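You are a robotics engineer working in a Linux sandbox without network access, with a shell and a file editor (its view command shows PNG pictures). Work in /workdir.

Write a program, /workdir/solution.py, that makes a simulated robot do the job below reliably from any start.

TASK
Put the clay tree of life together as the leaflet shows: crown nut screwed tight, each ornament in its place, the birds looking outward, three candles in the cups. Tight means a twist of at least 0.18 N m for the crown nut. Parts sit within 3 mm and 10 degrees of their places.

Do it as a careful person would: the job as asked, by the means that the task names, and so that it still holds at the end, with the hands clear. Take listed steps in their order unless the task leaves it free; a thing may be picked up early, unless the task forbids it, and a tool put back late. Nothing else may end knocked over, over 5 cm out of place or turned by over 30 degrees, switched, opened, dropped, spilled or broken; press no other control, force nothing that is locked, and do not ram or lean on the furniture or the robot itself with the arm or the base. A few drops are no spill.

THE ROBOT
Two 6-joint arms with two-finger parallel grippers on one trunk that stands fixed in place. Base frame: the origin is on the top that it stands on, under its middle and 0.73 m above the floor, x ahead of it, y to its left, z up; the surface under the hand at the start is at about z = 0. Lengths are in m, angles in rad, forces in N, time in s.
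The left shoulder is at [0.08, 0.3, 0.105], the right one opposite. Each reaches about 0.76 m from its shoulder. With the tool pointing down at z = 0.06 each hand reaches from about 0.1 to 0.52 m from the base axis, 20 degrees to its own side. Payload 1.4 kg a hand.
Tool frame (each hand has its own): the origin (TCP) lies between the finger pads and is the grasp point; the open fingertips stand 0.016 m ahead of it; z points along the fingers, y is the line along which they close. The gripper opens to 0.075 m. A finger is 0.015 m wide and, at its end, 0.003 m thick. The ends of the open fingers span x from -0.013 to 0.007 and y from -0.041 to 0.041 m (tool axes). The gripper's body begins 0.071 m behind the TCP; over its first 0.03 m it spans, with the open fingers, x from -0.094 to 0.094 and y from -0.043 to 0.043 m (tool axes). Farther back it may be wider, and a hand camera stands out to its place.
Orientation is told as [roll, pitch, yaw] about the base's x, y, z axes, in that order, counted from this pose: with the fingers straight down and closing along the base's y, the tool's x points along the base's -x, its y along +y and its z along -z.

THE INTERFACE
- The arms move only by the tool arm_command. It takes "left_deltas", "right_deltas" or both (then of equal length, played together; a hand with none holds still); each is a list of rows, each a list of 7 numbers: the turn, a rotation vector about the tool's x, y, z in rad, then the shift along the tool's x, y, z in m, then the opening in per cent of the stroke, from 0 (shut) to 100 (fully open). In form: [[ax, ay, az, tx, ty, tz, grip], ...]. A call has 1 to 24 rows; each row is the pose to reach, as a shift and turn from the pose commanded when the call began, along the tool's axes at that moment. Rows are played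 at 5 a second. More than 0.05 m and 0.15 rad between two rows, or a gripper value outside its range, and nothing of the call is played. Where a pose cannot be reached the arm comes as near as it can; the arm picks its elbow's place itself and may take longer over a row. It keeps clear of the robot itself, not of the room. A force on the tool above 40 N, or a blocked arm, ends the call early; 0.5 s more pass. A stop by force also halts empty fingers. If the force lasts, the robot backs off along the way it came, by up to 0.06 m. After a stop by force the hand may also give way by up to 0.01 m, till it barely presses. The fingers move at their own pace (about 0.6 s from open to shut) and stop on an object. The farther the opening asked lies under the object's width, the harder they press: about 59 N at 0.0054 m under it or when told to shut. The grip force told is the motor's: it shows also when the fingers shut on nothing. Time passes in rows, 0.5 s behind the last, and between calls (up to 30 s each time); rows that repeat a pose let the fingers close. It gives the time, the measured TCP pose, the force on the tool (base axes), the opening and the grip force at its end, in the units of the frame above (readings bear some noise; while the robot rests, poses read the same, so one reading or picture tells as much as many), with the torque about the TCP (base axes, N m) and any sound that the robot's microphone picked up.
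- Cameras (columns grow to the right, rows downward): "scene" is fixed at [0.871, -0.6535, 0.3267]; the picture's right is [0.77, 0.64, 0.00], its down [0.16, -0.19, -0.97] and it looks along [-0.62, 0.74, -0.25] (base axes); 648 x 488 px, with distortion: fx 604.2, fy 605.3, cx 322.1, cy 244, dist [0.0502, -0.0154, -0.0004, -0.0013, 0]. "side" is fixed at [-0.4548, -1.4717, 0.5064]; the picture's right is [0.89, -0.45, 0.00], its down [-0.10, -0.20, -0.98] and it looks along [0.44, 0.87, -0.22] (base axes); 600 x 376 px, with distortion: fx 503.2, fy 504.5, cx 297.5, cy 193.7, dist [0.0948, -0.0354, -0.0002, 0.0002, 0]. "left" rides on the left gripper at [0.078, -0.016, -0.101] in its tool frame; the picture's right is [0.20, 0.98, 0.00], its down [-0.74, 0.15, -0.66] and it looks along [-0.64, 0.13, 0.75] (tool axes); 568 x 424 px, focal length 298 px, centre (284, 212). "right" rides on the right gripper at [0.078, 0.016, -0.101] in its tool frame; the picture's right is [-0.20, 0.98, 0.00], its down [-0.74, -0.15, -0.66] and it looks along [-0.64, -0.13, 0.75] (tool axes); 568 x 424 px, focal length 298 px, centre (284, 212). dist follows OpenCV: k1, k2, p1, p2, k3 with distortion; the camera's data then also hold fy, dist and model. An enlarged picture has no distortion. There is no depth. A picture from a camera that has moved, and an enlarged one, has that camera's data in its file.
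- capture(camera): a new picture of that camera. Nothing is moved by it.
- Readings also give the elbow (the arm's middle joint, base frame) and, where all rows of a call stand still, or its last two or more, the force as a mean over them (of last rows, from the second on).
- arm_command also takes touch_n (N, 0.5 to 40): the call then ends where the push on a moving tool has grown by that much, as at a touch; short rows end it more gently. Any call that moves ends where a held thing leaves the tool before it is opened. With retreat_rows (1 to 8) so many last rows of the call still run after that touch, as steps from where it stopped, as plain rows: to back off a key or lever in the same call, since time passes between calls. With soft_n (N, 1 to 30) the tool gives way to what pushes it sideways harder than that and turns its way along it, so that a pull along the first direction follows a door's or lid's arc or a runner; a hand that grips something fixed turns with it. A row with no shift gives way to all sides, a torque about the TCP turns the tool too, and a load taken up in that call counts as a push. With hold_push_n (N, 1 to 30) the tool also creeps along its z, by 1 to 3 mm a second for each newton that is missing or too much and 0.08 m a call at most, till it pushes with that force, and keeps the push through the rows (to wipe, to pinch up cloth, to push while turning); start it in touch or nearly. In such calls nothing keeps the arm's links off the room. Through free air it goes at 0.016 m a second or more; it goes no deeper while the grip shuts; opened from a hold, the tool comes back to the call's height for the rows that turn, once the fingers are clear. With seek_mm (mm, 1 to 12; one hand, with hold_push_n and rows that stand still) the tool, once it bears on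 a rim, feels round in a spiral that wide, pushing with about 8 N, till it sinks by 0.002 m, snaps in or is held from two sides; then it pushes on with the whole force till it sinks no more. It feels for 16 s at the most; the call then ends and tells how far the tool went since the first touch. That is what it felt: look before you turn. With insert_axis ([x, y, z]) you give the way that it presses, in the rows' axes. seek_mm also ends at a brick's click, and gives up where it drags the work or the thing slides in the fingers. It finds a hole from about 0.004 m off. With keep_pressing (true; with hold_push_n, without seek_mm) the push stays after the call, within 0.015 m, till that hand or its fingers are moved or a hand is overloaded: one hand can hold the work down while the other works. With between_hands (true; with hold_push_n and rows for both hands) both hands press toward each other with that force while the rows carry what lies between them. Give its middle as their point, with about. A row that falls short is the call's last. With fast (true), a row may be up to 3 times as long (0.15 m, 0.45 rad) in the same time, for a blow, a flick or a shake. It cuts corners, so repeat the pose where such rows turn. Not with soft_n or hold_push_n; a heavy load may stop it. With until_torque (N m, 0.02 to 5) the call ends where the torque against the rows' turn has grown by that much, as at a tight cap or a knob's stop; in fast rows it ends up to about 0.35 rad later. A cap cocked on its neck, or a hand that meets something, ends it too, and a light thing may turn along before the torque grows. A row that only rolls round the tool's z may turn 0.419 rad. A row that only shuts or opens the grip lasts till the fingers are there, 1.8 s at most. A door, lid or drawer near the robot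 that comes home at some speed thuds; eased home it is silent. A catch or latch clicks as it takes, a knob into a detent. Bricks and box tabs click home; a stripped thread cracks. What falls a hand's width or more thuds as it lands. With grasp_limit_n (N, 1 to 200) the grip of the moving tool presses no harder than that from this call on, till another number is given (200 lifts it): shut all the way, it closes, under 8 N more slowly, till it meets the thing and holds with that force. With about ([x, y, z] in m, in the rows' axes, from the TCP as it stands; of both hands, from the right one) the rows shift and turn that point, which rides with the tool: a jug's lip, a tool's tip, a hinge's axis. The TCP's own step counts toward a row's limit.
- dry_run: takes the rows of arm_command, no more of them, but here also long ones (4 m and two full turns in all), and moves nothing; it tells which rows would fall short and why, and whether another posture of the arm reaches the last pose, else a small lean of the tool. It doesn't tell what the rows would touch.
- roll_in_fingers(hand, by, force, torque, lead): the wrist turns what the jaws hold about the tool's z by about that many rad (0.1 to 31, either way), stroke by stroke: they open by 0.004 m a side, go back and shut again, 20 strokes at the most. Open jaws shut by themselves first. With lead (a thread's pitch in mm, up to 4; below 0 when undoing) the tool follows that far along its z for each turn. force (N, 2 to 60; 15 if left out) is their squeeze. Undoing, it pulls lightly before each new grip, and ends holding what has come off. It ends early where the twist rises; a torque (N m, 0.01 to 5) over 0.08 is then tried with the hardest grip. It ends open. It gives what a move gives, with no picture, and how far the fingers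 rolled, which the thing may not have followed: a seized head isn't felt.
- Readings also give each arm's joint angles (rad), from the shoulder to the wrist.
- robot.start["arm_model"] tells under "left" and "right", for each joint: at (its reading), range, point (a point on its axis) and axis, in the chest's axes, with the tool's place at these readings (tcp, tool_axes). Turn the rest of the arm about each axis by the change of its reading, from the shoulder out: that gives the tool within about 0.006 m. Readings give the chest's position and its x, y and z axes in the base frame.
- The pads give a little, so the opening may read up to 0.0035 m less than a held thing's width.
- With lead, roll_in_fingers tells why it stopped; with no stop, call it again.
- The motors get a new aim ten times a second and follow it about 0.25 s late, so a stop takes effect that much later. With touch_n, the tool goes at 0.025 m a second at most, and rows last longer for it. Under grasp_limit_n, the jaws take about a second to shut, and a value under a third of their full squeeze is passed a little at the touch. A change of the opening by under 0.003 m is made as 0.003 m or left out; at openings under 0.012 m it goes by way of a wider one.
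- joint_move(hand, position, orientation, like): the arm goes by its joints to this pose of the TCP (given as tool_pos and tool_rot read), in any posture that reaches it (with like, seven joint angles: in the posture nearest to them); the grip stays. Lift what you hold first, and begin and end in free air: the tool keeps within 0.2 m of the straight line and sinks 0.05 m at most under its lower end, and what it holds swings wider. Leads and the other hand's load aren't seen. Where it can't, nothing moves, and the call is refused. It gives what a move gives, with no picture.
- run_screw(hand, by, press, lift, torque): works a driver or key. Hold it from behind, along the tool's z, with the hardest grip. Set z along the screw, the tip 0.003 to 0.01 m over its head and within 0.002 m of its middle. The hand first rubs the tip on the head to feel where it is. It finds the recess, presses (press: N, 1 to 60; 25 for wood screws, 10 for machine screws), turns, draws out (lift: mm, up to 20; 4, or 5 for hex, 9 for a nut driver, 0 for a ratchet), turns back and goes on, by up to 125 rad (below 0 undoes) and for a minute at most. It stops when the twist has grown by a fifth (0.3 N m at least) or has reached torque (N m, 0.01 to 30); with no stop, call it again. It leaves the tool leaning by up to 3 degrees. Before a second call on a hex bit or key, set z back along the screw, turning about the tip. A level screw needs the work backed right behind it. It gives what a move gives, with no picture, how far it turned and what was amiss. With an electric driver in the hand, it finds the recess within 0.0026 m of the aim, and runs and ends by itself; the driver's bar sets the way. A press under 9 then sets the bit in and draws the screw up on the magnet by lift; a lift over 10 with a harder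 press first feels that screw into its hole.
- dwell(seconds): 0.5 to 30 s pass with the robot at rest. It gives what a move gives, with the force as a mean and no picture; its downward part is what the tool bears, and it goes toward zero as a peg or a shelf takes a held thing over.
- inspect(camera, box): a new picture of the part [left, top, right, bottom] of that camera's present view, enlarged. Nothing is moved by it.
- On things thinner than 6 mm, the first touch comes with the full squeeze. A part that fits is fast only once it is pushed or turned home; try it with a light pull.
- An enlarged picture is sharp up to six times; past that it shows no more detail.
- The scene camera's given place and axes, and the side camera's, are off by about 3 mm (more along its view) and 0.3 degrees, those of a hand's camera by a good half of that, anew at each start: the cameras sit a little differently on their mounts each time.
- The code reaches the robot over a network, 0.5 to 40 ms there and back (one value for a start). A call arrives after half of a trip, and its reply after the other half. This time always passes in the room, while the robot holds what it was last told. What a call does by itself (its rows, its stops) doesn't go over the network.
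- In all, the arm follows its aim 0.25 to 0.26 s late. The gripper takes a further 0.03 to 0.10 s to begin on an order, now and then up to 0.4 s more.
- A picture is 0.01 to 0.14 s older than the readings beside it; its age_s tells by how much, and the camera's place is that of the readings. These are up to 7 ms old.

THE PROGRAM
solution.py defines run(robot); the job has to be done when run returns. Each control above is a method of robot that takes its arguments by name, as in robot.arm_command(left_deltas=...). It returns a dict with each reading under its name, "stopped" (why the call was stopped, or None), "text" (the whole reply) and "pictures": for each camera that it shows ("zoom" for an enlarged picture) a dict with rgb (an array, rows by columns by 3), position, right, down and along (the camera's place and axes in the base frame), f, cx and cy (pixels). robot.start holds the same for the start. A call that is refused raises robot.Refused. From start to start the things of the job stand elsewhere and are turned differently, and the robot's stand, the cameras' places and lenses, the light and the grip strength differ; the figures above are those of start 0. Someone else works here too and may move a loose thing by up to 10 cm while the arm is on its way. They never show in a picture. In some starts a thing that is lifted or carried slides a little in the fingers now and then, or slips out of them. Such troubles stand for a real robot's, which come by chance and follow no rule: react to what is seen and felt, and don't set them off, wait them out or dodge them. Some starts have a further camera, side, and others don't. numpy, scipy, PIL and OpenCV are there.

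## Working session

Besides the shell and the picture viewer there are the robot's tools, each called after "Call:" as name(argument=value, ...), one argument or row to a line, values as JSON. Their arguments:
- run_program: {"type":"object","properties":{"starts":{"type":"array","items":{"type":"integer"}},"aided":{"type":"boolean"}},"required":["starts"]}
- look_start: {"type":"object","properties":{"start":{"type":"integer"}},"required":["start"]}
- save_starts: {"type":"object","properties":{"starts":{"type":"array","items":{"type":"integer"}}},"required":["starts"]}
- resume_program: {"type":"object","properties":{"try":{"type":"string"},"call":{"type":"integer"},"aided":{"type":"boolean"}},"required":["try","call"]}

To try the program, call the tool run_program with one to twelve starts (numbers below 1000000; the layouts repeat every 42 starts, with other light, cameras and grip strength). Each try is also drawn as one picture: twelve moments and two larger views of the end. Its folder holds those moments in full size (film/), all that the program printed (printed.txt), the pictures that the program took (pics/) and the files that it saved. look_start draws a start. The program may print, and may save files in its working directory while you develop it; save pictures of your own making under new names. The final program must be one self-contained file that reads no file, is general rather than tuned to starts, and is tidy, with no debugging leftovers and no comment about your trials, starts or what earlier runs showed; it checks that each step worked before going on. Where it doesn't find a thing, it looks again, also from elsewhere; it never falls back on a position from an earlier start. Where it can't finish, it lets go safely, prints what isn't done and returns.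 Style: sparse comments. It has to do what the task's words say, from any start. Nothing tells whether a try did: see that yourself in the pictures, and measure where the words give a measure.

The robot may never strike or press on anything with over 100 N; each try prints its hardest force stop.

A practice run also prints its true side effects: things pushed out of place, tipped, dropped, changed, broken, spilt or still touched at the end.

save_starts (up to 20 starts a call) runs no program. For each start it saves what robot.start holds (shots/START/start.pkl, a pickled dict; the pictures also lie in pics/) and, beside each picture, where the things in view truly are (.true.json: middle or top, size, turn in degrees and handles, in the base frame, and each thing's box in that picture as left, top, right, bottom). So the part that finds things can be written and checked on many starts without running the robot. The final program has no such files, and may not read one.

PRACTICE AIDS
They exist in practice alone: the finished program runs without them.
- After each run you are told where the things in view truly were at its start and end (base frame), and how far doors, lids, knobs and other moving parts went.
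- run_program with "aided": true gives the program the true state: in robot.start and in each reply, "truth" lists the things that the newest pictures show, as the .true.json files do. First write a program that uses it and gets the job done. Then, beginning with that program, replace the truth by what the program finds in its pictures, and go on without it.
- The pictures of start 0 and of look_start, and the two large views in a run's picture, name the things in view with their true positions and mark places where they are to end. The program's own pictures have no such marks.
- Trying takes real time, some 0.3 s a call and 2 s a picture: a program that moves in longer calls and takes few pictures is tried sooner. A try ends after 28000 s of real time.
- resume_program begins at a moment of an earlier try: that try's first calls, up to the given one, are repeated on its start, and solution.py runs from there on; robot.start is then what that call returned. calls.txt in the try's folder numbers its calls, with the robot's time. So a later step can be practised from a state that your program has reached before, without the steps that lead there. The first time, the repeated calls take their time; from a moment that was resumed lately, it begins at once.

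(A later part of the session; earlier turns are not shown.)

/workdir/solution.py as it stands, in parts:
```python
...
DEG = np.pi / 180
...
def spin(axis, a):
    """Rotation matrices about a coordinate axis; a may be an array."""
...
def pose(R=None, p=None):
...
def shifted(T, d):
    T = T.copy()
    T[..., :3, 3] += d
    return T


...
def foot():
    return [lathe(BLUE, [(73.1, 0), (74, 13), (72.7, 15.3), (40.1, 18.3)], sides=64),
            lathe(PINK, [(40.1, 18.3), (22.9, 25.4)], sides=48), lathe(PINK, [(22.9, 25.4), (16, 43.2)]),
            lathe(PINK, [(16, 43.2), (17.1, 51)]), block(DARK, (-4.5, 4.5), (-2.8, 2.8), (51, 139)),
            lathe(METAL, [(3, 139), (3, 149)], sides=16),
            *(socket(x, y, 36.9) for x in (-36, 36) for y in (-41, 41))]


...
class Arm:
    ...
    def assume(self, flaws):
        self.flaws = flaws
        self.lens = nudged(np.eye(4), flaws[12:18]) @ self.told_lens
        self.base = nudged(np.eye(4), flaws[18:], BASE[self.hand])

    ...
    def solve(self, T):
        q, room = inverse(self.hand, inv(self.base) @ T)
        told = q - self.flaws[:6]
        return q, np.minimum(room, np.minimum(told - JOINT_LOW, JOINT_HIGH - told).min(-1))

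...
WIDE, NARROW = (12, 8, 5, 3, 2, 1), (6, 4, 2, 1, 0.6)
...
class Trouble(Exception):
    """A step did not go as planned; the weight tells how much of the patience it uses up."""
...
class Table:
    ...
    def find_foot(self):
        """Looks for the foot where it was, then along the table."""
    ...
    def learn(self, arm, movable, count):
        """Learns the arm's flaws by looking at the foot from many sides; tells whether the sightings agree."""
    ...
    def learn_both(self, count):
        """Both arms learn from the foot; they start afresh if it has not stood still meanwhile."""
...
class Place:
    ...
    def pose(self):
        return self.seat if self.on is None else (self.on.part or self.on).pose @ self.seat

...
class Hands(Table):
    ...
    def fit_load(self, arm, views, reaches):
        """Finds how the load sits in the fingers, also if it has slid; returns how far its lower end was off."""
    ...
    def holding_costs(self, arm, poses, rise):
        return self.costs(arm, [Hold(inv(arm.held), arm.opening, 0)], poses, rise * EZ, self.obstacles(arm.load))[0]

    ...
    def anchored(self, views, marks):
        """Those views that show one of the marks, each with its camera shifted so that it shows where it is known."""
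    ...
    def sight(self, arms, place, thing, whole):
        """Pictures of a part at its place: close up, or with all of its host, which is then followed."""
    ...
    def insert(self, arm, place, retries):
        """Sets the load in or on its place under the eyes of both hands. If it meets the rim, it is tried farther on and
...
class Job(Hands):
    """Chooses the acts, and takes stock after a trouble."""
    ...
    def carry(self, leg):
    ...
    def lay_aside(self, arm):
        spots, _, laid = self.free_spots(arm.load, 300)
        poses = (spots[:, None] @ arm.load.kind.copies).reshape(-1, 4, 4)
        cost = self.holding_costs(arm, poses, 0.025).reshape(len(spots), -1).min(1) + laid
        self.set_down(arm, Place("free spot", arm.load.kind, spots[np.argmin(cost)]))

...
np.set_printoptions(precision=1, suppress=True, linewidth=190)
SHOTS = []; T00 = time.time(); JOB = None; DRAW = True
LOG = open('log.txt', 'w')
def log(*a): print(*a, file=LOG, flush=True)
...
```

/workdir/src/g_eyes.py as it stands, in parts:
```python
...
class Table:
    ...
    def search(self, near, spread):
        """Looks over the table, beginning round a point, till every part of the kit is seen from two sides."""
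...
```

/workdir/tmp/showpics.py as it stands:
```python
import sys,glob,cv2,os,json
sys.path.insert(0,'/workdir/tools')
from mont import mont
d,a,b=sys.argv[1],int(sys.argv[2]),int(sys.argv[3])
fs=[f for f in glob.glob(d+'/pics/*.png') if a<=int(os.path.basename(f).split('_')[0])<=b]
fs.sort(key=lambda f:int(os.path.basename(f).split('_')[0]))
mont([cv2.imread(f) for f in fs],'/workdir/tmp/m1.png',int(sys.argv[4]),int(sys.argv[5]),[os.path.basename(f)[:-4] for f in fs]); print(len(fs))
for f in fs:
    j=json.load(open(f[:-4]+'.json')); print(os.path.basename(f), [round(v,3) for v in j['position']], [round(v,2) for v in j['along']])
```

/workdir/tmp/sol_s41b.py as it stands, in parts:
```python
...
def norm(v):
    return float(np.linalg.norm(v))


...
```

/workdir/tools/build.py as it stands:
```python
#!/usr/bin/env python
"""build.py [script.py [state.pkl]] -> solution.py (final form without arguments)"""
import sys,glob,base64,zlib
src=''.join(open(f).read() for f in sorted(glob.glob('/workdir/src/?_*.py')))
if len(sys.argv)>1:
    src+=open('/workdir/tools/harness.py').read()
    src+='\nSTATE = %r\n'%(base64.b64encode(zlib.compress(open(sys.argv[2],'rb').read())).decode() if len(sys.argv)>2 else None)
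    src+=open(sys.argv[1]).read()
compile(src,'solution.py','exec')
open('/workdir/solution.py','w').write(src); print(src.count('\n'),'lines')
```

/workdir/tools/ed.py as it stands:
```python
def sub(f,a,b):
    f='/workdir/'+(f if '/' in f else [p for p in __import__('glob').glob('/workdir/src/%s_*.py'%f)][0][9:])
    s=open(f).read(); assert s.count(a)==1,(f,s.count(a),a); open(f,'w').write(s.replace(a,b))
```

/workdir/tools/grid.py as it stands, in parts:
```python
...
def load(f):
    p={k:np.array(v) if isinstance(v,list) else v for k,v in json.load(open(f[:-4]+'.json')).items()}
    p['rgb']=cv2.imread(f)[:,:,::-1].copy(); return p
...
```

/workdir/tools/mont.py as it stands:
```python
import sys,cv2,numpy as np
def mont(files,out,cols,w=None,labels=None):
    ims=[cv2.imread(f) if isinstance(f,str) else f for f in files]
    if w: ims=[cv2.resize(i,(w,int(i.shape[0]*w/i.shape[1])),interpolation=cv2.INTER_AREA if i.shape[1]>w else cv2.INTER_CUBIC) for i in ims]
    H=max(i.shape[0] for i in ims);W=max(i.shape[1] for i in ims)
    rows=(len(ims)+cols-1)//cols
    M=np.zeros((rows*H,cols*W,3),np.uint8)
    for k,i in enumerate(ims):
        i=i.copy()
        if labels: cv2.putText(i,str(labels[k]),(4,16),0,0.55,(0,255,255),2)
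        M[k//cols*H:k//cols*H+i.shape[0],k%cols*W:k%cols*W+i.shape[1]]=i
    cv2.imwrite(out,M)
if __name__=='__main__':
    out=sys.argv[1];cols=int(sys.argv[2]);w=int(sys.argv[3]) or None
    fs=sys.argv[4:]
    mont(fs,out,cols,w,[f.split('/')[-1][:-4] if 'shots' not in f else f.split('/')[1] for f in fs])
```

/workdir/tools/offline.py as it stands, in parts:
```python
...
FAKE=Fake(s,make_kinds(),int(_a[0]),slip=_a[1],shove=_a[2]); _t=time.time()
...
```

View /workdir/tmp/m1.png

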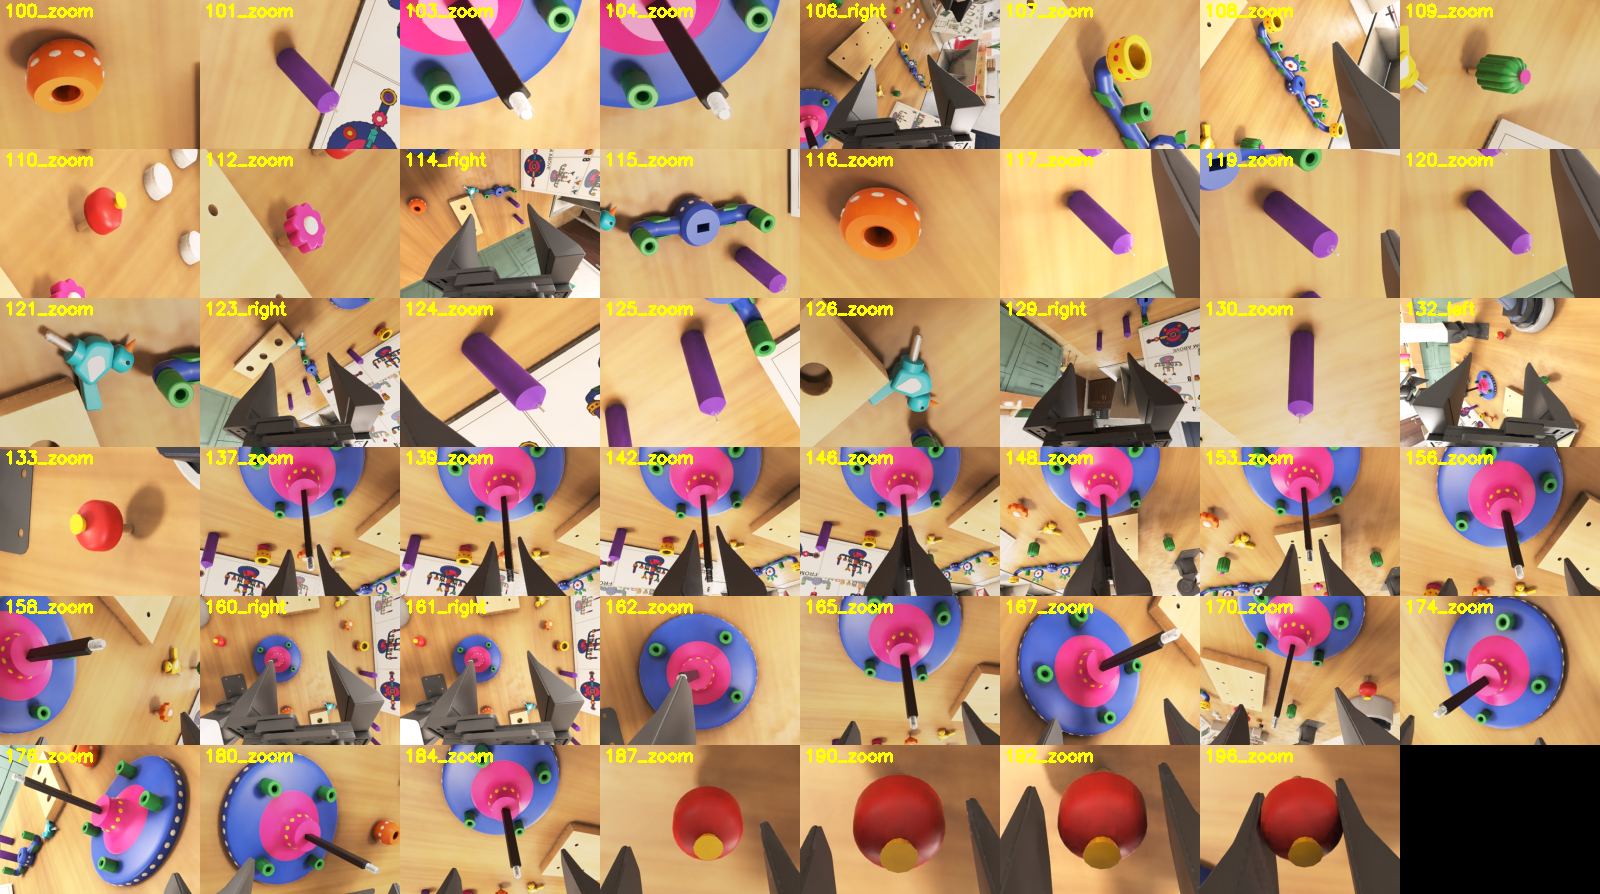

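```bash
cd /workdir && cat > tmp/t_shove.py <<'EOF'
import glob,pickle,numpy as np,os,re
for d in sorted(glob.glob('runs/0[2-4]*_start*')):
    fs=sorted(glob.glob(d+'/state_*.pkl'))
    if len(fs)<5: continue
    prev=None; out=[]
    for f in fs:
        try: st=pickle.load(open(f,'rb'))
        except Exception as e: continue
        T=st['things'][0][1]; name=os.path.basename(f)[6:-4]
        if prev is not None:
            dd=np.linalg.norm(T[:2,3]-prev[0][:2,3])
            if dd>0.02 and not re.search('begin|fill_foot|screw',prev[1]): out.append((prev[1],round(dd*1e3)))
        prev=(T,name)
    if out: print(d,out)
EOF
python tmp/t_shove.py; ls -d runs/0[2-4]*_start* | wc -l; grep -l "find_foot" runs/03[5-9]*/log.txt runs/04*/log.txt | wc -l; for f in runs/03[3-9]*/log.txt runs/04[01]*/log.txt; do awk -v f=$f '/^[A-Z]/{t=$1" "$2" "$3} /find_foot/{if(t~/BEGIN/){n++} else if (t~/STAND/) m++} END{if(n>1||m>0)print f,n,m}' $f; done
```

```text
runs/024_start35 [('0577_recover_crown_nut', 183)]
runs/026_start35 [('0683_recover_yellow_bird', 37)]
runs/027_start75 [('0142_stand_foot_foot', 53)]
runs/028_start66 [('0129_stand_foot_foot', 97)]
runs/028_start76 [('0136_stand_foot_foot', 83), ('0231_recover_front_right_pomegranate', 130), ('0404_recover_back_right_cactus', 46)]
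runs/029_start44 [('0119_stand_foot_foot', 69)]
runs/029_start55 [('0105_stand_foot_foot', 513)]
runs/029_start76 [('0130_stand_foot_foot', 88)]
runs/030_start57 [('0157_stand_foot_foot', 69)]
runs/030_start58 [('0214_stand_foot_foot', 121)]
runs/030_start63 [('0186_stand_foot_foot', 62), ('0199_recover_foot', 34), ('0208_stand_foot_foot', 31)]
runs/030_start67 [('0177_stand_foot_foot', 69)]
runs/030_start74 [('0247_stand_foot_foot', 31)]
runs/030_start97 [('0132_stand_foot_foot', 90)]
runs/031_start100 [('0139_stand_foot_foot', 122)]
runs/031_start116 [('0187_stand_foot_foot', 31)]
runs/031_start52 [('0109_stand_foot_foot', 49)]
runs/031_start68 [('0175_stand_foot_foot', 54)]
runs/031_start73 [('0121_stand_foot_foot', 143)]
runs/031_start82 [('0120_stand_foot_foot', 37)]
runs/031_start88 [('0120_stand_foot_foot', 129)]
runs/031_start93 [('0123_stand_foot_foot', 32)]
runs/032_start116 [('0177_stand_foot_foot', 29)]
runs/036_start158 [('0128_stand_foot_foot', 31)]
runs/036_start47 [('0119_stand_foot_foot', 51)]
runs/036_start48 [('0113_stand_foot_foot', 73)]
runs/036_start53 [('0207_stand_foot_foot', 21)]
runs/036_start59 [('0119_stand_foot_foot', 76)]
runs/036_start62 [('0116_stand_foot_foot', 69)]
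runs/036_start72 [('0135_stand_foot_foot', 49)]
runs/036_start83 [('0110_stand_foot_foot', 31)]
runs/037_start108 [('0126_stand_foot_foot', 79)]
runs/037_start64 [('0129_stand_foot_foot', 65)]
runs/037_start65 [('0134_stand_foot_foot', 48)]
runs/037_start69 [('0148_stand_foot_foot', 86)]
runs/037_start70 [('0147_stand_foot_foot', 114)]
runs/037_start78 [('0184_stand_foot_foot', 232)]
runs/037_start79 [('0139_stand_foot_foot', 67)]
runs/037_start81 [('0185_stand_foot_foot', 91)]
runs/039_start105 [('0108_stand_foot_foot', 61)]
runs/039_start107 [('0179_stand_foot_foot', 49)]
runs/039_start109 [('0160_stand_foot_foot', 79)]
runs/039_start42 [('0130_stand_foot_foot', 74)]
runs/039_start50 [('0109_stand_foot_foot', 54)]
runs/039_start80 [('0123_stand_foot_foot', 44)]
runs/039_start91 [('0104_stand_foot_foot', 38), ('0126_stand_foot_foot', 67), ('0454_fill_orange_flower', 68)]
runs/039_start94 [('0127_stand_foot_foot', 49)]
runs/040_start117 [('0110_stand_foot_foot', 53)]
runs/040_start118 [('0117_stand_foot_foot', 73)]
runs/040_start139 [('0148_stand_foot_foot', 91)]
runs/040_start43 [('0108_stand_foot_foot', 23)]
runs/040_start99 [('0113_stand_foot_foot', 68)]
runs/041_start110 [('0130_stand_foot_foot', 55)]
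runs/041_start115 [('0111_stand_foot_foot', 51)]
runs/041_start122 [('0129_stand_foot_foot', 44)]
runs/041_start124 [('0108_stand_foot_foot', 43)]
runs/041_start142 [('0148_stand_foot_foot', 120)]
runs/041_start159 [('0196_stand_foot_foot', 54)]
runs/041_start51 [('0118_stand_foot_foot', 32)]
95
47
runs/036_start72/log.txt 1 1
runs/037_start69/log.txt 2 
runs/039_start107/log.txt 1 1
```

```bash
cd /workdir && grep -h "TROUBLE" runs/03[3-9]*/log.txt runs/04[01]*/log.txt | sed 's/\[.*//' | sort | uniq -c | sort -rn | head -40; python tmp/showpics.py runs/042_start341 325 400 8 200 | head -1
```

```text
     19   !! TROUBLE NoWay no free way for the arm 
     18   !! TROUBLE Trouble the arm was stopped 
     15   !! TROUBLE NoWay the pomegranate cannot be reached 
     12   !! TROUBLE Trouble no orange flower is to be found 
      9   !! TROUBLE Trouble the bead is not where it was 
      8   !! TROUBLE Trouble the fingers did not close as they should 
      7   !! TROUBLE Trouble the long bough is not where it was 
      5   !! TROUBLE Trouble the short bough is not where it was 
      4   !! TROUBLE Trouble the pomegranate does not show in the fingers 
      3   !! TROUBLE Trouble the teal bird does not go in 
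      2   !! TROUBLE Trouble the yellow bird is not where it was 
      2   !! TROUBLE Trouble the yellow bird does not go in 
      2   !! TROUBLE Trouble the pomegranate is not where it was 
      2   !! TROUBLE Trouble the front right pomegranate is not seen on its seat 
      2   !! TROUBLE Trouble the front left pomegranate is not seen on its seat 
      2   !! TROUBLE NoWay the pomegranate is not held so that it can be put down there 
      1   !! TROUBLE Trouble the yellow bird left the fingers 
      1   !! TROUBLE Trouble the yellow bird does not show in the fingers 
      1   !! TROUBLE Trouble the teal bird is not where it was 
      1   !! TROUBLE Trouble the teal bird has moved 
      1   !! TROUBLE Trouble the pink flower is not where it was 
      1   !! TROUBLE Trouble the orange flower does not show in the fingers 
      1   !! TROUBLE Trouble the long bough left the fingers 
      1   !! TROUBLE Trouble the foot is not where it was 
      1   !! TROUBLE Trouble the crown nut is not where it was 
      1   !! TROUBLE Trouble the cactus left the fingers 
      1   !! TROUBLE Trouble the cactus is not where it was 
      1   !! TROUBLE Trouble the cactus has moved 
      1   !! TROUBLE NoWay the yellow bird cannot be reached 
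      1   !! TROUBLE NoWay the cactus is not held so that it can be put down there 
31
```

View /workdir/tmp/m1.png

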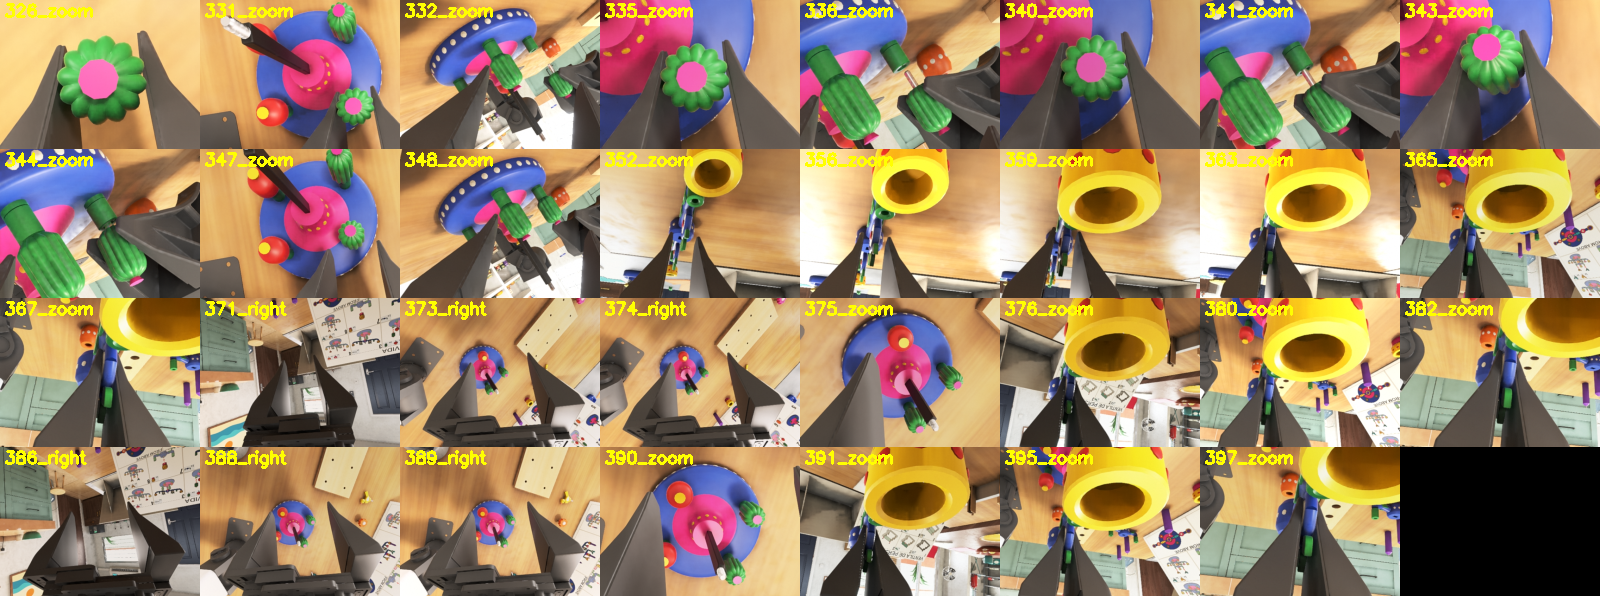

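```bash
cd /workdir && cp -r src tmp/src_backup_042 && python - <<'EOF'
import sys
sys.path.insert(0,'tools')
from ed import sub
sub('i', """            self.learn_both(3)
        place.part = self.foot
""", """            return self.learn_both(3)
        place.part = self.foot
""")
sub('g', """            before = [(arm.flaws, len(arm.sightings)) for arm in self.arms]
            if self.learn(near, True, count) and self.learn(far, False, count) and self.learn(near, False, 1):
                for sighting in near.sightings + far.sightings:
                    sighting[3] = self.foot.pose if sighting[3] is None else sighting[3]
                return
            for arm, (flaws, kept) in zip(self.arms, before):
                arm.assume(flaws)
                del arm.sightings[kept:]
            self.find_foot()
""", """            undo = [(arm, arm.flaws, len(arm.sightings)) for arm in self.arms]
            try:
                if self.learn(near, True, count) and self.learn(far, False, count) and self.learn(near, False, 1):
                    for sighting in near.sightings + far.sightings:
                        sighting[3] = self.foot.pose if sighting[3] is None else sighting[3]
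                    return undo.clear()
            finally:
                for arm, flaws, kept in undo:
                    arm.assume(flaws)
                    del arm.sightings[kept:]
            self.find_foot()
""")
sub('h', """        views = self.anchored(self.sight(arms, place, arms[0].load, whole), place.marks)
        if not views:
            raise Trouble(f"the {place.on.name} is not where it was")
        off = self.fit_load(arms[0], views, WIDE[1:] if whole else NARROW)
        if off > 0.007 and np.isinf(self.holding_costs(arms[0], (place.pose @ place.way)[None], place.rise)[0]):
""", """        arm = arms[0]
        views = self.anchored(self.sight(arms, place, arm.load, whole), place.marks)
        if not views:
            arm.mishaps.append(arm.solve(place.pose @ place.way @ inv(arm.held))[0])
            raise Trouble(f"the {place.on.name} is not seen where it was")
        off = self.fit_load(arm, views, WIDE[1:] if whole else NARROW)
        if off > 0.007 and np.isinf(self.holding_costs(arm, (place.pose @ place.way)[None], place.rise)[0]):
""")
sub('i', "except (Trouble, self.robot.Refused) as trouble:", "except self.setbacks as trouble:")
sub('i', """            with suppress(Trouble, self.robot.Refused):
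                if arm.load:
                    self.lay_aside(arm)
            with suppress(Trouble, self.robot.Refused):
""", """            with suppress(*self.setbacks):
                if arm.load:
                    self.lay_aside(arm)
            with suppress(*self.setbacks):
""")
sub('i', "        self.turns = Counter()\n", "        self.turns, self.setbacks = Counter(), (Trouble, robot.Refused, ValueError)\n")
EOF
cat > tmp/s_force.py <<'EOF'
_S = [float(v) for v in os.environ['STAND'].split(',')]
def _cs(self): self.steps[0].seat, self.stand_chosen = pose(spin(2, _S[2] * DEG), [_S[0], _S[1], 0]), True
Job.choose_stand = _cs
EOF
python tools/build.py tmp/s_force.py && cp solution.py tmp/sol_force.py && sed -i 's/DRAW = True/DRAW = False/' tmp/sol_force.py && mkdir -p tmp/b_force && 
(STAND=0.215,-0.175,-90 SRC=/workdir/tmp/sol_force.py timeout 560 python tools/offline.py 5 > tmp/b_force/5.txt 2>&1; cp tmp/off5/log.txt tmp/b_force/5.log) &
cd /workdir; sleep 3; (STAND=0.215,0.175,-90 SRC=/workdir/tmp/sol_force.py timeout 560 python tools/offline.py 3 > tmp/b_force/3.txt 2>&1; cp tmp/off3/log.txt tmp/b_force/3.log); wait; cut -c1-300 tmp/b_force/5.txt tmp/b_force/3.txt
```

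```text
2658 lines
long bough: the foot is not seen where it was
right candle: the candle cannot be reached
right candle: the candle cannot be reached
right candle: the candle cannot be reached
right candle: the candle cannot be reached
right candle: the candle cannot be reached
right candle: the candle cannot be reached
right candle: the candle cannot be reached
right candle: the candle cannot be reached
right candle: the candle cannot be reached
right candle: the candle cannot be reached
right candle: the candle cannot be reached
right candle: the candle cannot be reached
right candle: the candle cannot be reached
right candle: the candle cannot be reached
right candle: the candle cannot be reached
right candle: the candle cannot be reached
right candle: the candle cannot be reached
Not done: right candle
[call 1329 t 1614 real 304] pics 613
EVENTS [('grip', 'foot', np.float64(0.2)), ('table', 'foot', np.float64(-0.0031)), ('grip', 'pomegranate', np.float64(0.2)), ('seated', 'pomegranate', [-0.2, 0.3, -1.0]), ('grip', 'pomegranate', np.float64(0.0)), ('table', 'pomegranate', np.float64(-0.003)), ('grip', 'pomegranate', np.float64(0.2)),
HITS 0 []
start 5 sim 1614 calls 717 pics 616 real 302
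RESULT 5 FAIL ['right candle'] True
The tree of life is put together.
[call 935 t 1120 real 167] pics 400
EVENTS [('grip', 'pink flower', np.float64(0.5)), ('table', 'pink flower', np.float64(-0.0033)), ('grip', 'teal bird', np.float64(-0.0)), ('table', 'teal bird', np.float64(-0.0028)), ('grip', 'foot', np.float64(0.1)), ('table', 'foot', np.float64(-0.003)), ('grip', 'pomegranate', np.float64(0.3)), (
HITS 0 []
start 3 sim 1120 calls 536 pics 403 real 165
RESULT 3 OK [] True
```

```bash
cd /workdir && cat > tmp/s_shove.py <<'EOF'
_learn = Job.learn; _n = [0]
def _l(self, arm, movable, count):
    _n[0] += 1
    if _n[0] == 5:
        if os.environ['MODE'] == 'shove':
            t = [t for t in FAKE.things if t.kind.name == 'foot'][0]; FAKE.carry(t, shifted(t.pose, [-0.09, -0.03, 0])); log('SHOVED')
        else:
            _learn(self, arm, movable, 1); raise Trouble('the arm was stopped')
    return _learn(self, arm, movable, count)
Job.learn = _l
EOF
python tools/build.py tmp/s_shove.py && cp solution.py tmp/sol_force.py && sed -i 's/DRAW = True/DRAW = False/' tmp/sol_force.py &&
(MODE=shove SRC=/workdir/tmp/sol_force.py timeout 560 python tools/offline.py 5 > tmp/b_force/5.txt 2>&1; cp tmp/off5/log.txt tmp/b_force/5.log) &
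cd /workdir; sleep 3; (MODE=stop SRC=/workdir/tmp/sol_force.py timeout 560 python tools/offline.py 6 > tmp/b_force/6.txt 2>&1; cp tmp/off6/log.txt tmp/b_force/6.log); wait; cut -c1-200 tmp/b_force/5.txt tmp/b_force/6.txt; grep -h "^[A-Z].* foot\|SHOVED\|stand \|carry foot\|TROUBLE" tmp/b_force/5.log tmp/b_force/6.log | cut -c1-170
```

```text
2665 lines
long bough: the foot is not seen where it was
The tree of life is put together.
[call 944 t 1190 real 190] pics 419
EVENTS [('grip', 'foot', np.float64(0.1)), ('table', 'foot', np.float64(-0.0036)), ('grip', 'foot', np.float64(0.5)), ('table', 'foot', np.float64(-0.0031)), ('grip', 'pomegranate', np.float64(-0.1)),
HITS 0 []
start 5 sim 1190 calls 526 pics 422 real 188
RESULT 5 OK [] True
foot: the arm was stopped
The tree of life is put together.
[call 841 t 1039 real 191] pics 374
EVENTS [('grip', 'foot', np.float64(-0.2)), ('table', 'foot', np.float64(-0.003)), ('grip', 'pomegranate', np.float64(-0.1)), ('seated', 'pomegranate', [-0.1, -0.0, -0.8]), ('grip', 'pomegranate', np.
HITS 0 []
start 6 sim 1039 calls 468 pics 377 real 189
RESULT 6 OK [] True
BEGIN foot [call 2 t 0 real 4]
STAND_FOOT foot [call 112 t 141 real 47]
  stand [ 307.4 -193.9   -0. ] -139 -> [ 288. -144.   -0.] -90
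FILL foot [call 112 t 141 real 51]
  carry foot [ 307.4 -193.9   74.5] tilt 0 right cost 0.72 w 5.6 in part 20 on table 20 -> foot [ 288. -144.   -0.] [call 112 t 141 real 51]
STAND_FOOT foot [call 129 t 162 real 53]
SHOVED
STAND_FOOT foot [call 170 t 245 real 60]
FILL foot [call 170 t 245 real 60]
  carry foot [ 198.5 -173.8   74.5] tilt 0 left cost 0.69 w 5.6 in part 30 on table 30 -> foot [ 288. -144.   -0.] [call 170 t 245 real 60]
STAND_FOOT foot [call 187 t 265 real 61]
STAND_FOOT foot [call 208 t 315 real 65]
  !! TROUBLE Trouble the foot is not seen where it was ['fill', 'carry', 'insert', 'watch'] [call 328 t 448 real 81]
  !! TROUBLE Trouble the foot is not seen where it was ['fill', 'carry', 'insert', 'watch'] [call 341 t 471 real 85]
  !! TROUBLE Trouble the foot is not seen where it was ['fill', 'carry', 'insert', 'watch'] [call 353 t 492 real 88]
REVIEW foot [call 936 t 1166 real 187]
BEGIN foot [call 2 t 0 real 4]
STAND_FOOT foot [call 114 t 148 real 44]
  stand [187.4 -43.7   0. ] -172 -> [252.   0.  -0.] -90
FILL foot [call 114 t 148 real 49]
  carry foot [187.4 -43.7  74.5] tilt 0 left cost 0.68 w 9.000000000000002 in part 20 on table 20 -> foot [252.   0.  -0.] [call 114 t 148 real 51]
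STAND_FOOT foot [call 131 t 170 real 53]
  !! TROUBLE Trouble the arm was stopped ['work', 'stand_foot', 'learn_both', '_l'] [call 143 t 198 real 56]
RECOVER foot [call 143 t 198 real 56]
STAND_FOOT foot [call 152 t 213 real 57]
  stand [252.5  -0.3  -0. ] -90 -> [252.5  -0.3  -0. ] -90
STAND_FOOT foot [call 171 t 257 real 66]
REVIEW foot [call 834 t 1023 real 188]
```

```bash
cd /workdir && awk '/^FILL long bough/{f=1} /^FILL pink/{f=0} f' tmp/b_force/5.log | grep -v "locate\|disc" | cut -c1-190 | head -70; echo; grep -h "post 1" -B12 runs/03[3-9]*/log.txt runs/04[01]*/log.txt | grep "carry\|post 1" | cut -c1-170 | head -50
```

```text
FILL long bough [call 314 t 430 real 78]
  carry long bough [542.8 165.7  31.4] tilt 0 left cost 4.22 w 7.0 in part 30 on table 30 -> long bough [ 288.5 -143.6   50.5] [call 314 t 430 real 79]
    pinch 7.0 -> 8.0 0
    bear 25.0 off [-0.   0.2  0. ] tilt 0.0 F [0, 0, 0] w 8.0
       fit_load long bough 1 0.86 deg [-0.1 -0.  -0. ] mm [-0.  -0.2  0.1] d147 c324
       fit_load long bough 1 0.86 deg [-0.1 -0.  -0. ] mm [-0.  -0.2  0.1] d148 c324
    insert [call 324 t 442 real 80]
    post 1 [-16.5 167.4 101.9] own [-16.5 167.4 101.9] [call 325 t 446 real 81]
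       follow_host foot 1 0.74 deg [-0.   0.   0.1] mm [0.  0.3 0.1]  c326
       anchored foot 1 0.74 deg [-0.  0.  0.] mm [0.1 0.2 0.2]  c326
       fit_load long bough 1 0.85 deg [ 0.1  0.  -0. ] mm [-0.2 -0.1 -0.3] d149 c326
       fit_load long bough 1 0.85 deg [ 0.  0. -0.] mm [-0.2 -0.1 -0.3] d150 c326
    bear 102.0 off [-0.   0.2  0.2] tilt 0.0 F [0, 0, 0] w 8.0
       anchored foot 1 0.0 deg [0. 0. 0.] mm [0. 0. 0.] d151 c328
  !! TROUBLE Trouble the foot is not seen where it was ['fill', 'carry', 'insert', 'watch'] [call 328 t 448 real 81]
    find_foot [call 330 t 455 real 81]
       spot_foot foot 1 0.86 deg [-0.   0.  -0.1] mm [-0.  0.  0.] d152 c335
       fit_load long bough 1 0.86 deg [ 0.1 -0.   0.1] mm [-0.3  0.1  0.3] d153 c336
       fit_load long bough 1 0.86 deg [ 0.1 -0.   0. ] mm [-0.3  0.1  0.2] d154 c336
    insert [call 336 t 461 real 84]
    post 1 [-16.6 167.4 102.1] own [-16.6 167.4 102.1] [call 338 t 470 real 84]
       follow_host foot 1 0.76 deg [ 0.  -0.   0.2] mm [-0.2 -0.1 -0. ]  c339
       anchored foot 1 0.75 deg [ 0.1 -0.   0.1] mm [-0.1 -0.1 -0.1]  c339
       fit_load long bough 1 0.85 deg [-0.   0.1 -0.1] mm [-0.   0.3 -0. ] d155 c339
       fit_load long bough 1 0.85 deg [-0.   0.1 -0.1] mm [-0.   0.2 -0. ] d156 c339
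    bear 102.0 off [-0.3 -0.   0. ] tilt 0.0 F [0, 0, 0] w 8.0
       anchored foot 1 0.0 deg [0. 0. 0.] mm [0. 0. 0.] d157 c341
  !! TROUBLE Trouble the foot is not seen where it was ['fill', 'carry', 'insert', 'watch'] [call 341 t 471 real 85]
    find_foot [call 343 t 478 real 85]
       spot_foot foot 1 0.88 deg [-0.  -0.  -0.1] mm [-0.   0.   0.1] d158 c347
       fit_load long bough 1 0.86 deg [ 0.  -0.   0.1] mm [0.2 0.1 0.1] d159 c348
       fit_load long bough 1 0.86 deg [-0.  -0.   0.1] mm [0.2 0.1 0.1] d160 c348
    insert [call 348 t 482 real 87]
    post 1 [-16.8 167.5 102. ] own [-16.8 167.5 102. ] [call 350 t 491 real 87]
       follow_host foot 1 0.76 deg [-0.   0.  -0.1] mm [0.  0.3 0.1]  c351
       anchored foot 1 0.76 deg [ 0.  0. -0.] mm [0.  0.3 0.3]  c351
       fit_load long bough 1 0.85 deg [0.1 0.  0. ] mm [-0.1 -0.2 -0.4] d161 c351
       fit_load long bough 1 0.85 deg [0. 0. 0.] mm [-0.1 -0.2 -0.3] d162 c351
    bear 102.0 off [0.2 0.1 0. ] tilt 0.0 F [0, 0, 0] w 8.0
       anchored foot 1 0.0 deg [0. 0. 0.] mm [0. 0. 0.] d163 c353
  !! TROUBLE Trouble the foot is not seen where it was ['fill', 'carry', 'insert', 'watch'] [call 353 t 492 real 88]
RECOVER long bough [call 353 t 492 real 88]
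    find_foot [call 357 t 503 real 88]
       spot_foot foot 1 0.89 deg [ 0.  0. -0.] mm [-0.   0.   0.1] d164 c364
    lay_aside [call 364 t 509 real 91]
    set_down [call 364 t 509 real 92]
       fit_load long bough 1 0.86 deg [-0.1 -0.1  0. ] mm [0.1 0.2 0.4] d165 c367
       fit_load long bough 1 0.86 deg [-0.1 -0.1  0. ] mm [0.1 0.2 0.3] d166 c367
    bear 7.0 off [ 0.5  0.1 -0. ] tilt 0.1 F [0, 0, 0] w 8.0
FILL long bough [call 372 t 522 real 93]
  carry long bough [ 156.9 -114.4   31.4] tilt 0 right cost 4.15 w 7.0 in part 20 on table 20 -> long bough [ 288.5 -143.6   50.5] [call 372 t 522 real 94]
    pinch 7.0 -> 8.0 0
    bear 25.0 off [ 0.  -0.2  0.1] tilt 0.1 F [0, 0, 0] w 8.0
       fit_load long bough 1 0.88 deg [-0.  -0.2 -0. ] mm [-0.2 -0.1  0.1] d171 c382
       fit_load long bough 1 0.88 deg [-0.  -0.1 -0. ] mm [-0.2 -0.1  0.1] d172 c382
    insert [call 382 t 536 real 95]
    post 2 [-192.5  216.8   44. ] own [-16.3 -60.5 119.9] [call 384 t 542 real 96]
       follow_host foot 2 0.86 deg [-0.  -0.  -0.3] mm [ 0.  0. -0.]  c386
       anchored foot 1 0.0 deg [0. 0. 0.] mm [0. 0. 0.] d173 c386
       anchored foot 1 0.87 deg [-0.  -0.  -0.1] mm [-0.  -0.   0.1]  c386
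       fit_load long bough 1 0.86 deg [0.  0.2 0. ] mm [-0.  -0.3 -0.5] d174 c386
       fit_load long bough 1 0.86 deg [0. 0. 0.] mm [-0.1 -0.2 -0.5] d175 c386
    bear 102.0 off [-0.1  0.1  0.2] tilt 0.1 F [0, 0, 0] w 8.0
       anchored foot 1 0.0 deg [0. 0. 0.] mm [0. 0. 0.] d176 c389
       anchored foot 1 0.83 deg [ 0. -0. -0.] mm [-0.1  0.   0.2]  c389
       fit_load long bough 1 0.89 deg [-0.   0.1 -0. ] mm [ 0.3 -0.  -0.1] d177 c389
       fit_load long bough 1 0.9 deg [-0.   0.1  0. ] mm [ 0.1  0.1 -0.1] d178 c389
    bear 100.5 off [ 0.  -0.1 -0.1] tilt 0.0 F [0, 0, 0] w 8.0
    descend [call 390 t 544 real 97]
    bear 93.5 off [-0.2 -0.1  0.1] tilt 0.0 F [0, 0, 0] w 8.0

  carry pomegranate [566.5  82.4  22. ] tilt 0 left cost 4.66 w 28.0 in part 50 on table 50 -> front right pomegranate [ 268.3 -169.3   21.6] [call 189 t 300 real 337]
    post 1 [-112.8   67.1   57.5] own [-112.8   67.1   57.5] [call 201 t 320 real 357]
  carry orange flower [443.2 394.5  17.7] tilt 0 left cost 3.69 w 29.500000000000004 in part 20 on table 20 -> orange flower [248.7 -90.7  69. ] [call 343 t 533 real 616]
    post 1 [-44.3  98.8 116.7] own [-44.3  98.8 116.7] [call 355 t 556 real 644]
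  carry pomegranate [395.7 262.2  22. ] tilt 0 left cost 3.88 w 28.0 in part 10 on table 10 -> front right pomegranate [197.3 -68.9  21.6] [call 201 t 313 real 360]
    post 1 [ 26.1  90.  132.7] own [ 26.1  90.  132.7] [call 216 t 337 real 383]
  carry orange flower [513.3 209.9  17.7] tilt 0 left cost 3.77 w 29.500000000000004 in part 30 on table 30 -> orange flower [ 243.7 -124.1   69. ] [call 356 t 498 real 5
    post 1 [-48.4 111.4  99.7] own [-48.4 111.4  99.7] [call 369 t 519 real 613]
  !! TROUBLE Trouble the pomegranate does not show in the fingers ['carry', 'insert', 'watch', 'fit_load'] [call 272 t 460 real 570]
    post 1 [-102.2  111.4   51.5] own [-102.2  111.4   51.5] [call 285 t 497 real 623]
  carry yellow bird [360.1 150.5   7.2] tilt 90 left cost 5.57 w 8.6 in part 76 on table 20 -> yellow bird [ 248.5 -176.7  138.7] [call 850 t 1328 real 2195]
    post 1 [-128.9   22.6   41.7] own [-128.9   22.6   41.7] [call 862 t 1350 real 2217]
  carry orange flower [293.7 375.8  17.7] tilt 0 left cost 3.77 w 29.500000000000004 in part 30 on table 30 -> orange flower [ 263.4 -130.    69. ] [call 332 t 463 real 5
    post 1 [ 11.8 123.6  93.2] own [ 11.8 123.6  93.2] [call 343 t 482 real 568]
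  carry pomegranate [133.9 278.7  13.1] tilt 68 left cost 6.49 w 28.0 in part 40 on table 30 -> front right pomegranate [ 295.3 -107.8   21.6] [call 182 t 326 real 423]
    post 1 [-131.8  -26.2   78.1] own [-131.8  -26.2   78.1] [call 195 t 353 real 449]
    post 1 [ 16.1  96.  132.8] own [ 16.1  96.  132.8] [call 225 t 400 real 593]
```

```bash
cd /workdir && python tools/build.py tmp/empty.py && df -h /workdir | tail -1
```

```text
2655 lines
/dev/vda        252G   19G   63G  24% /
```

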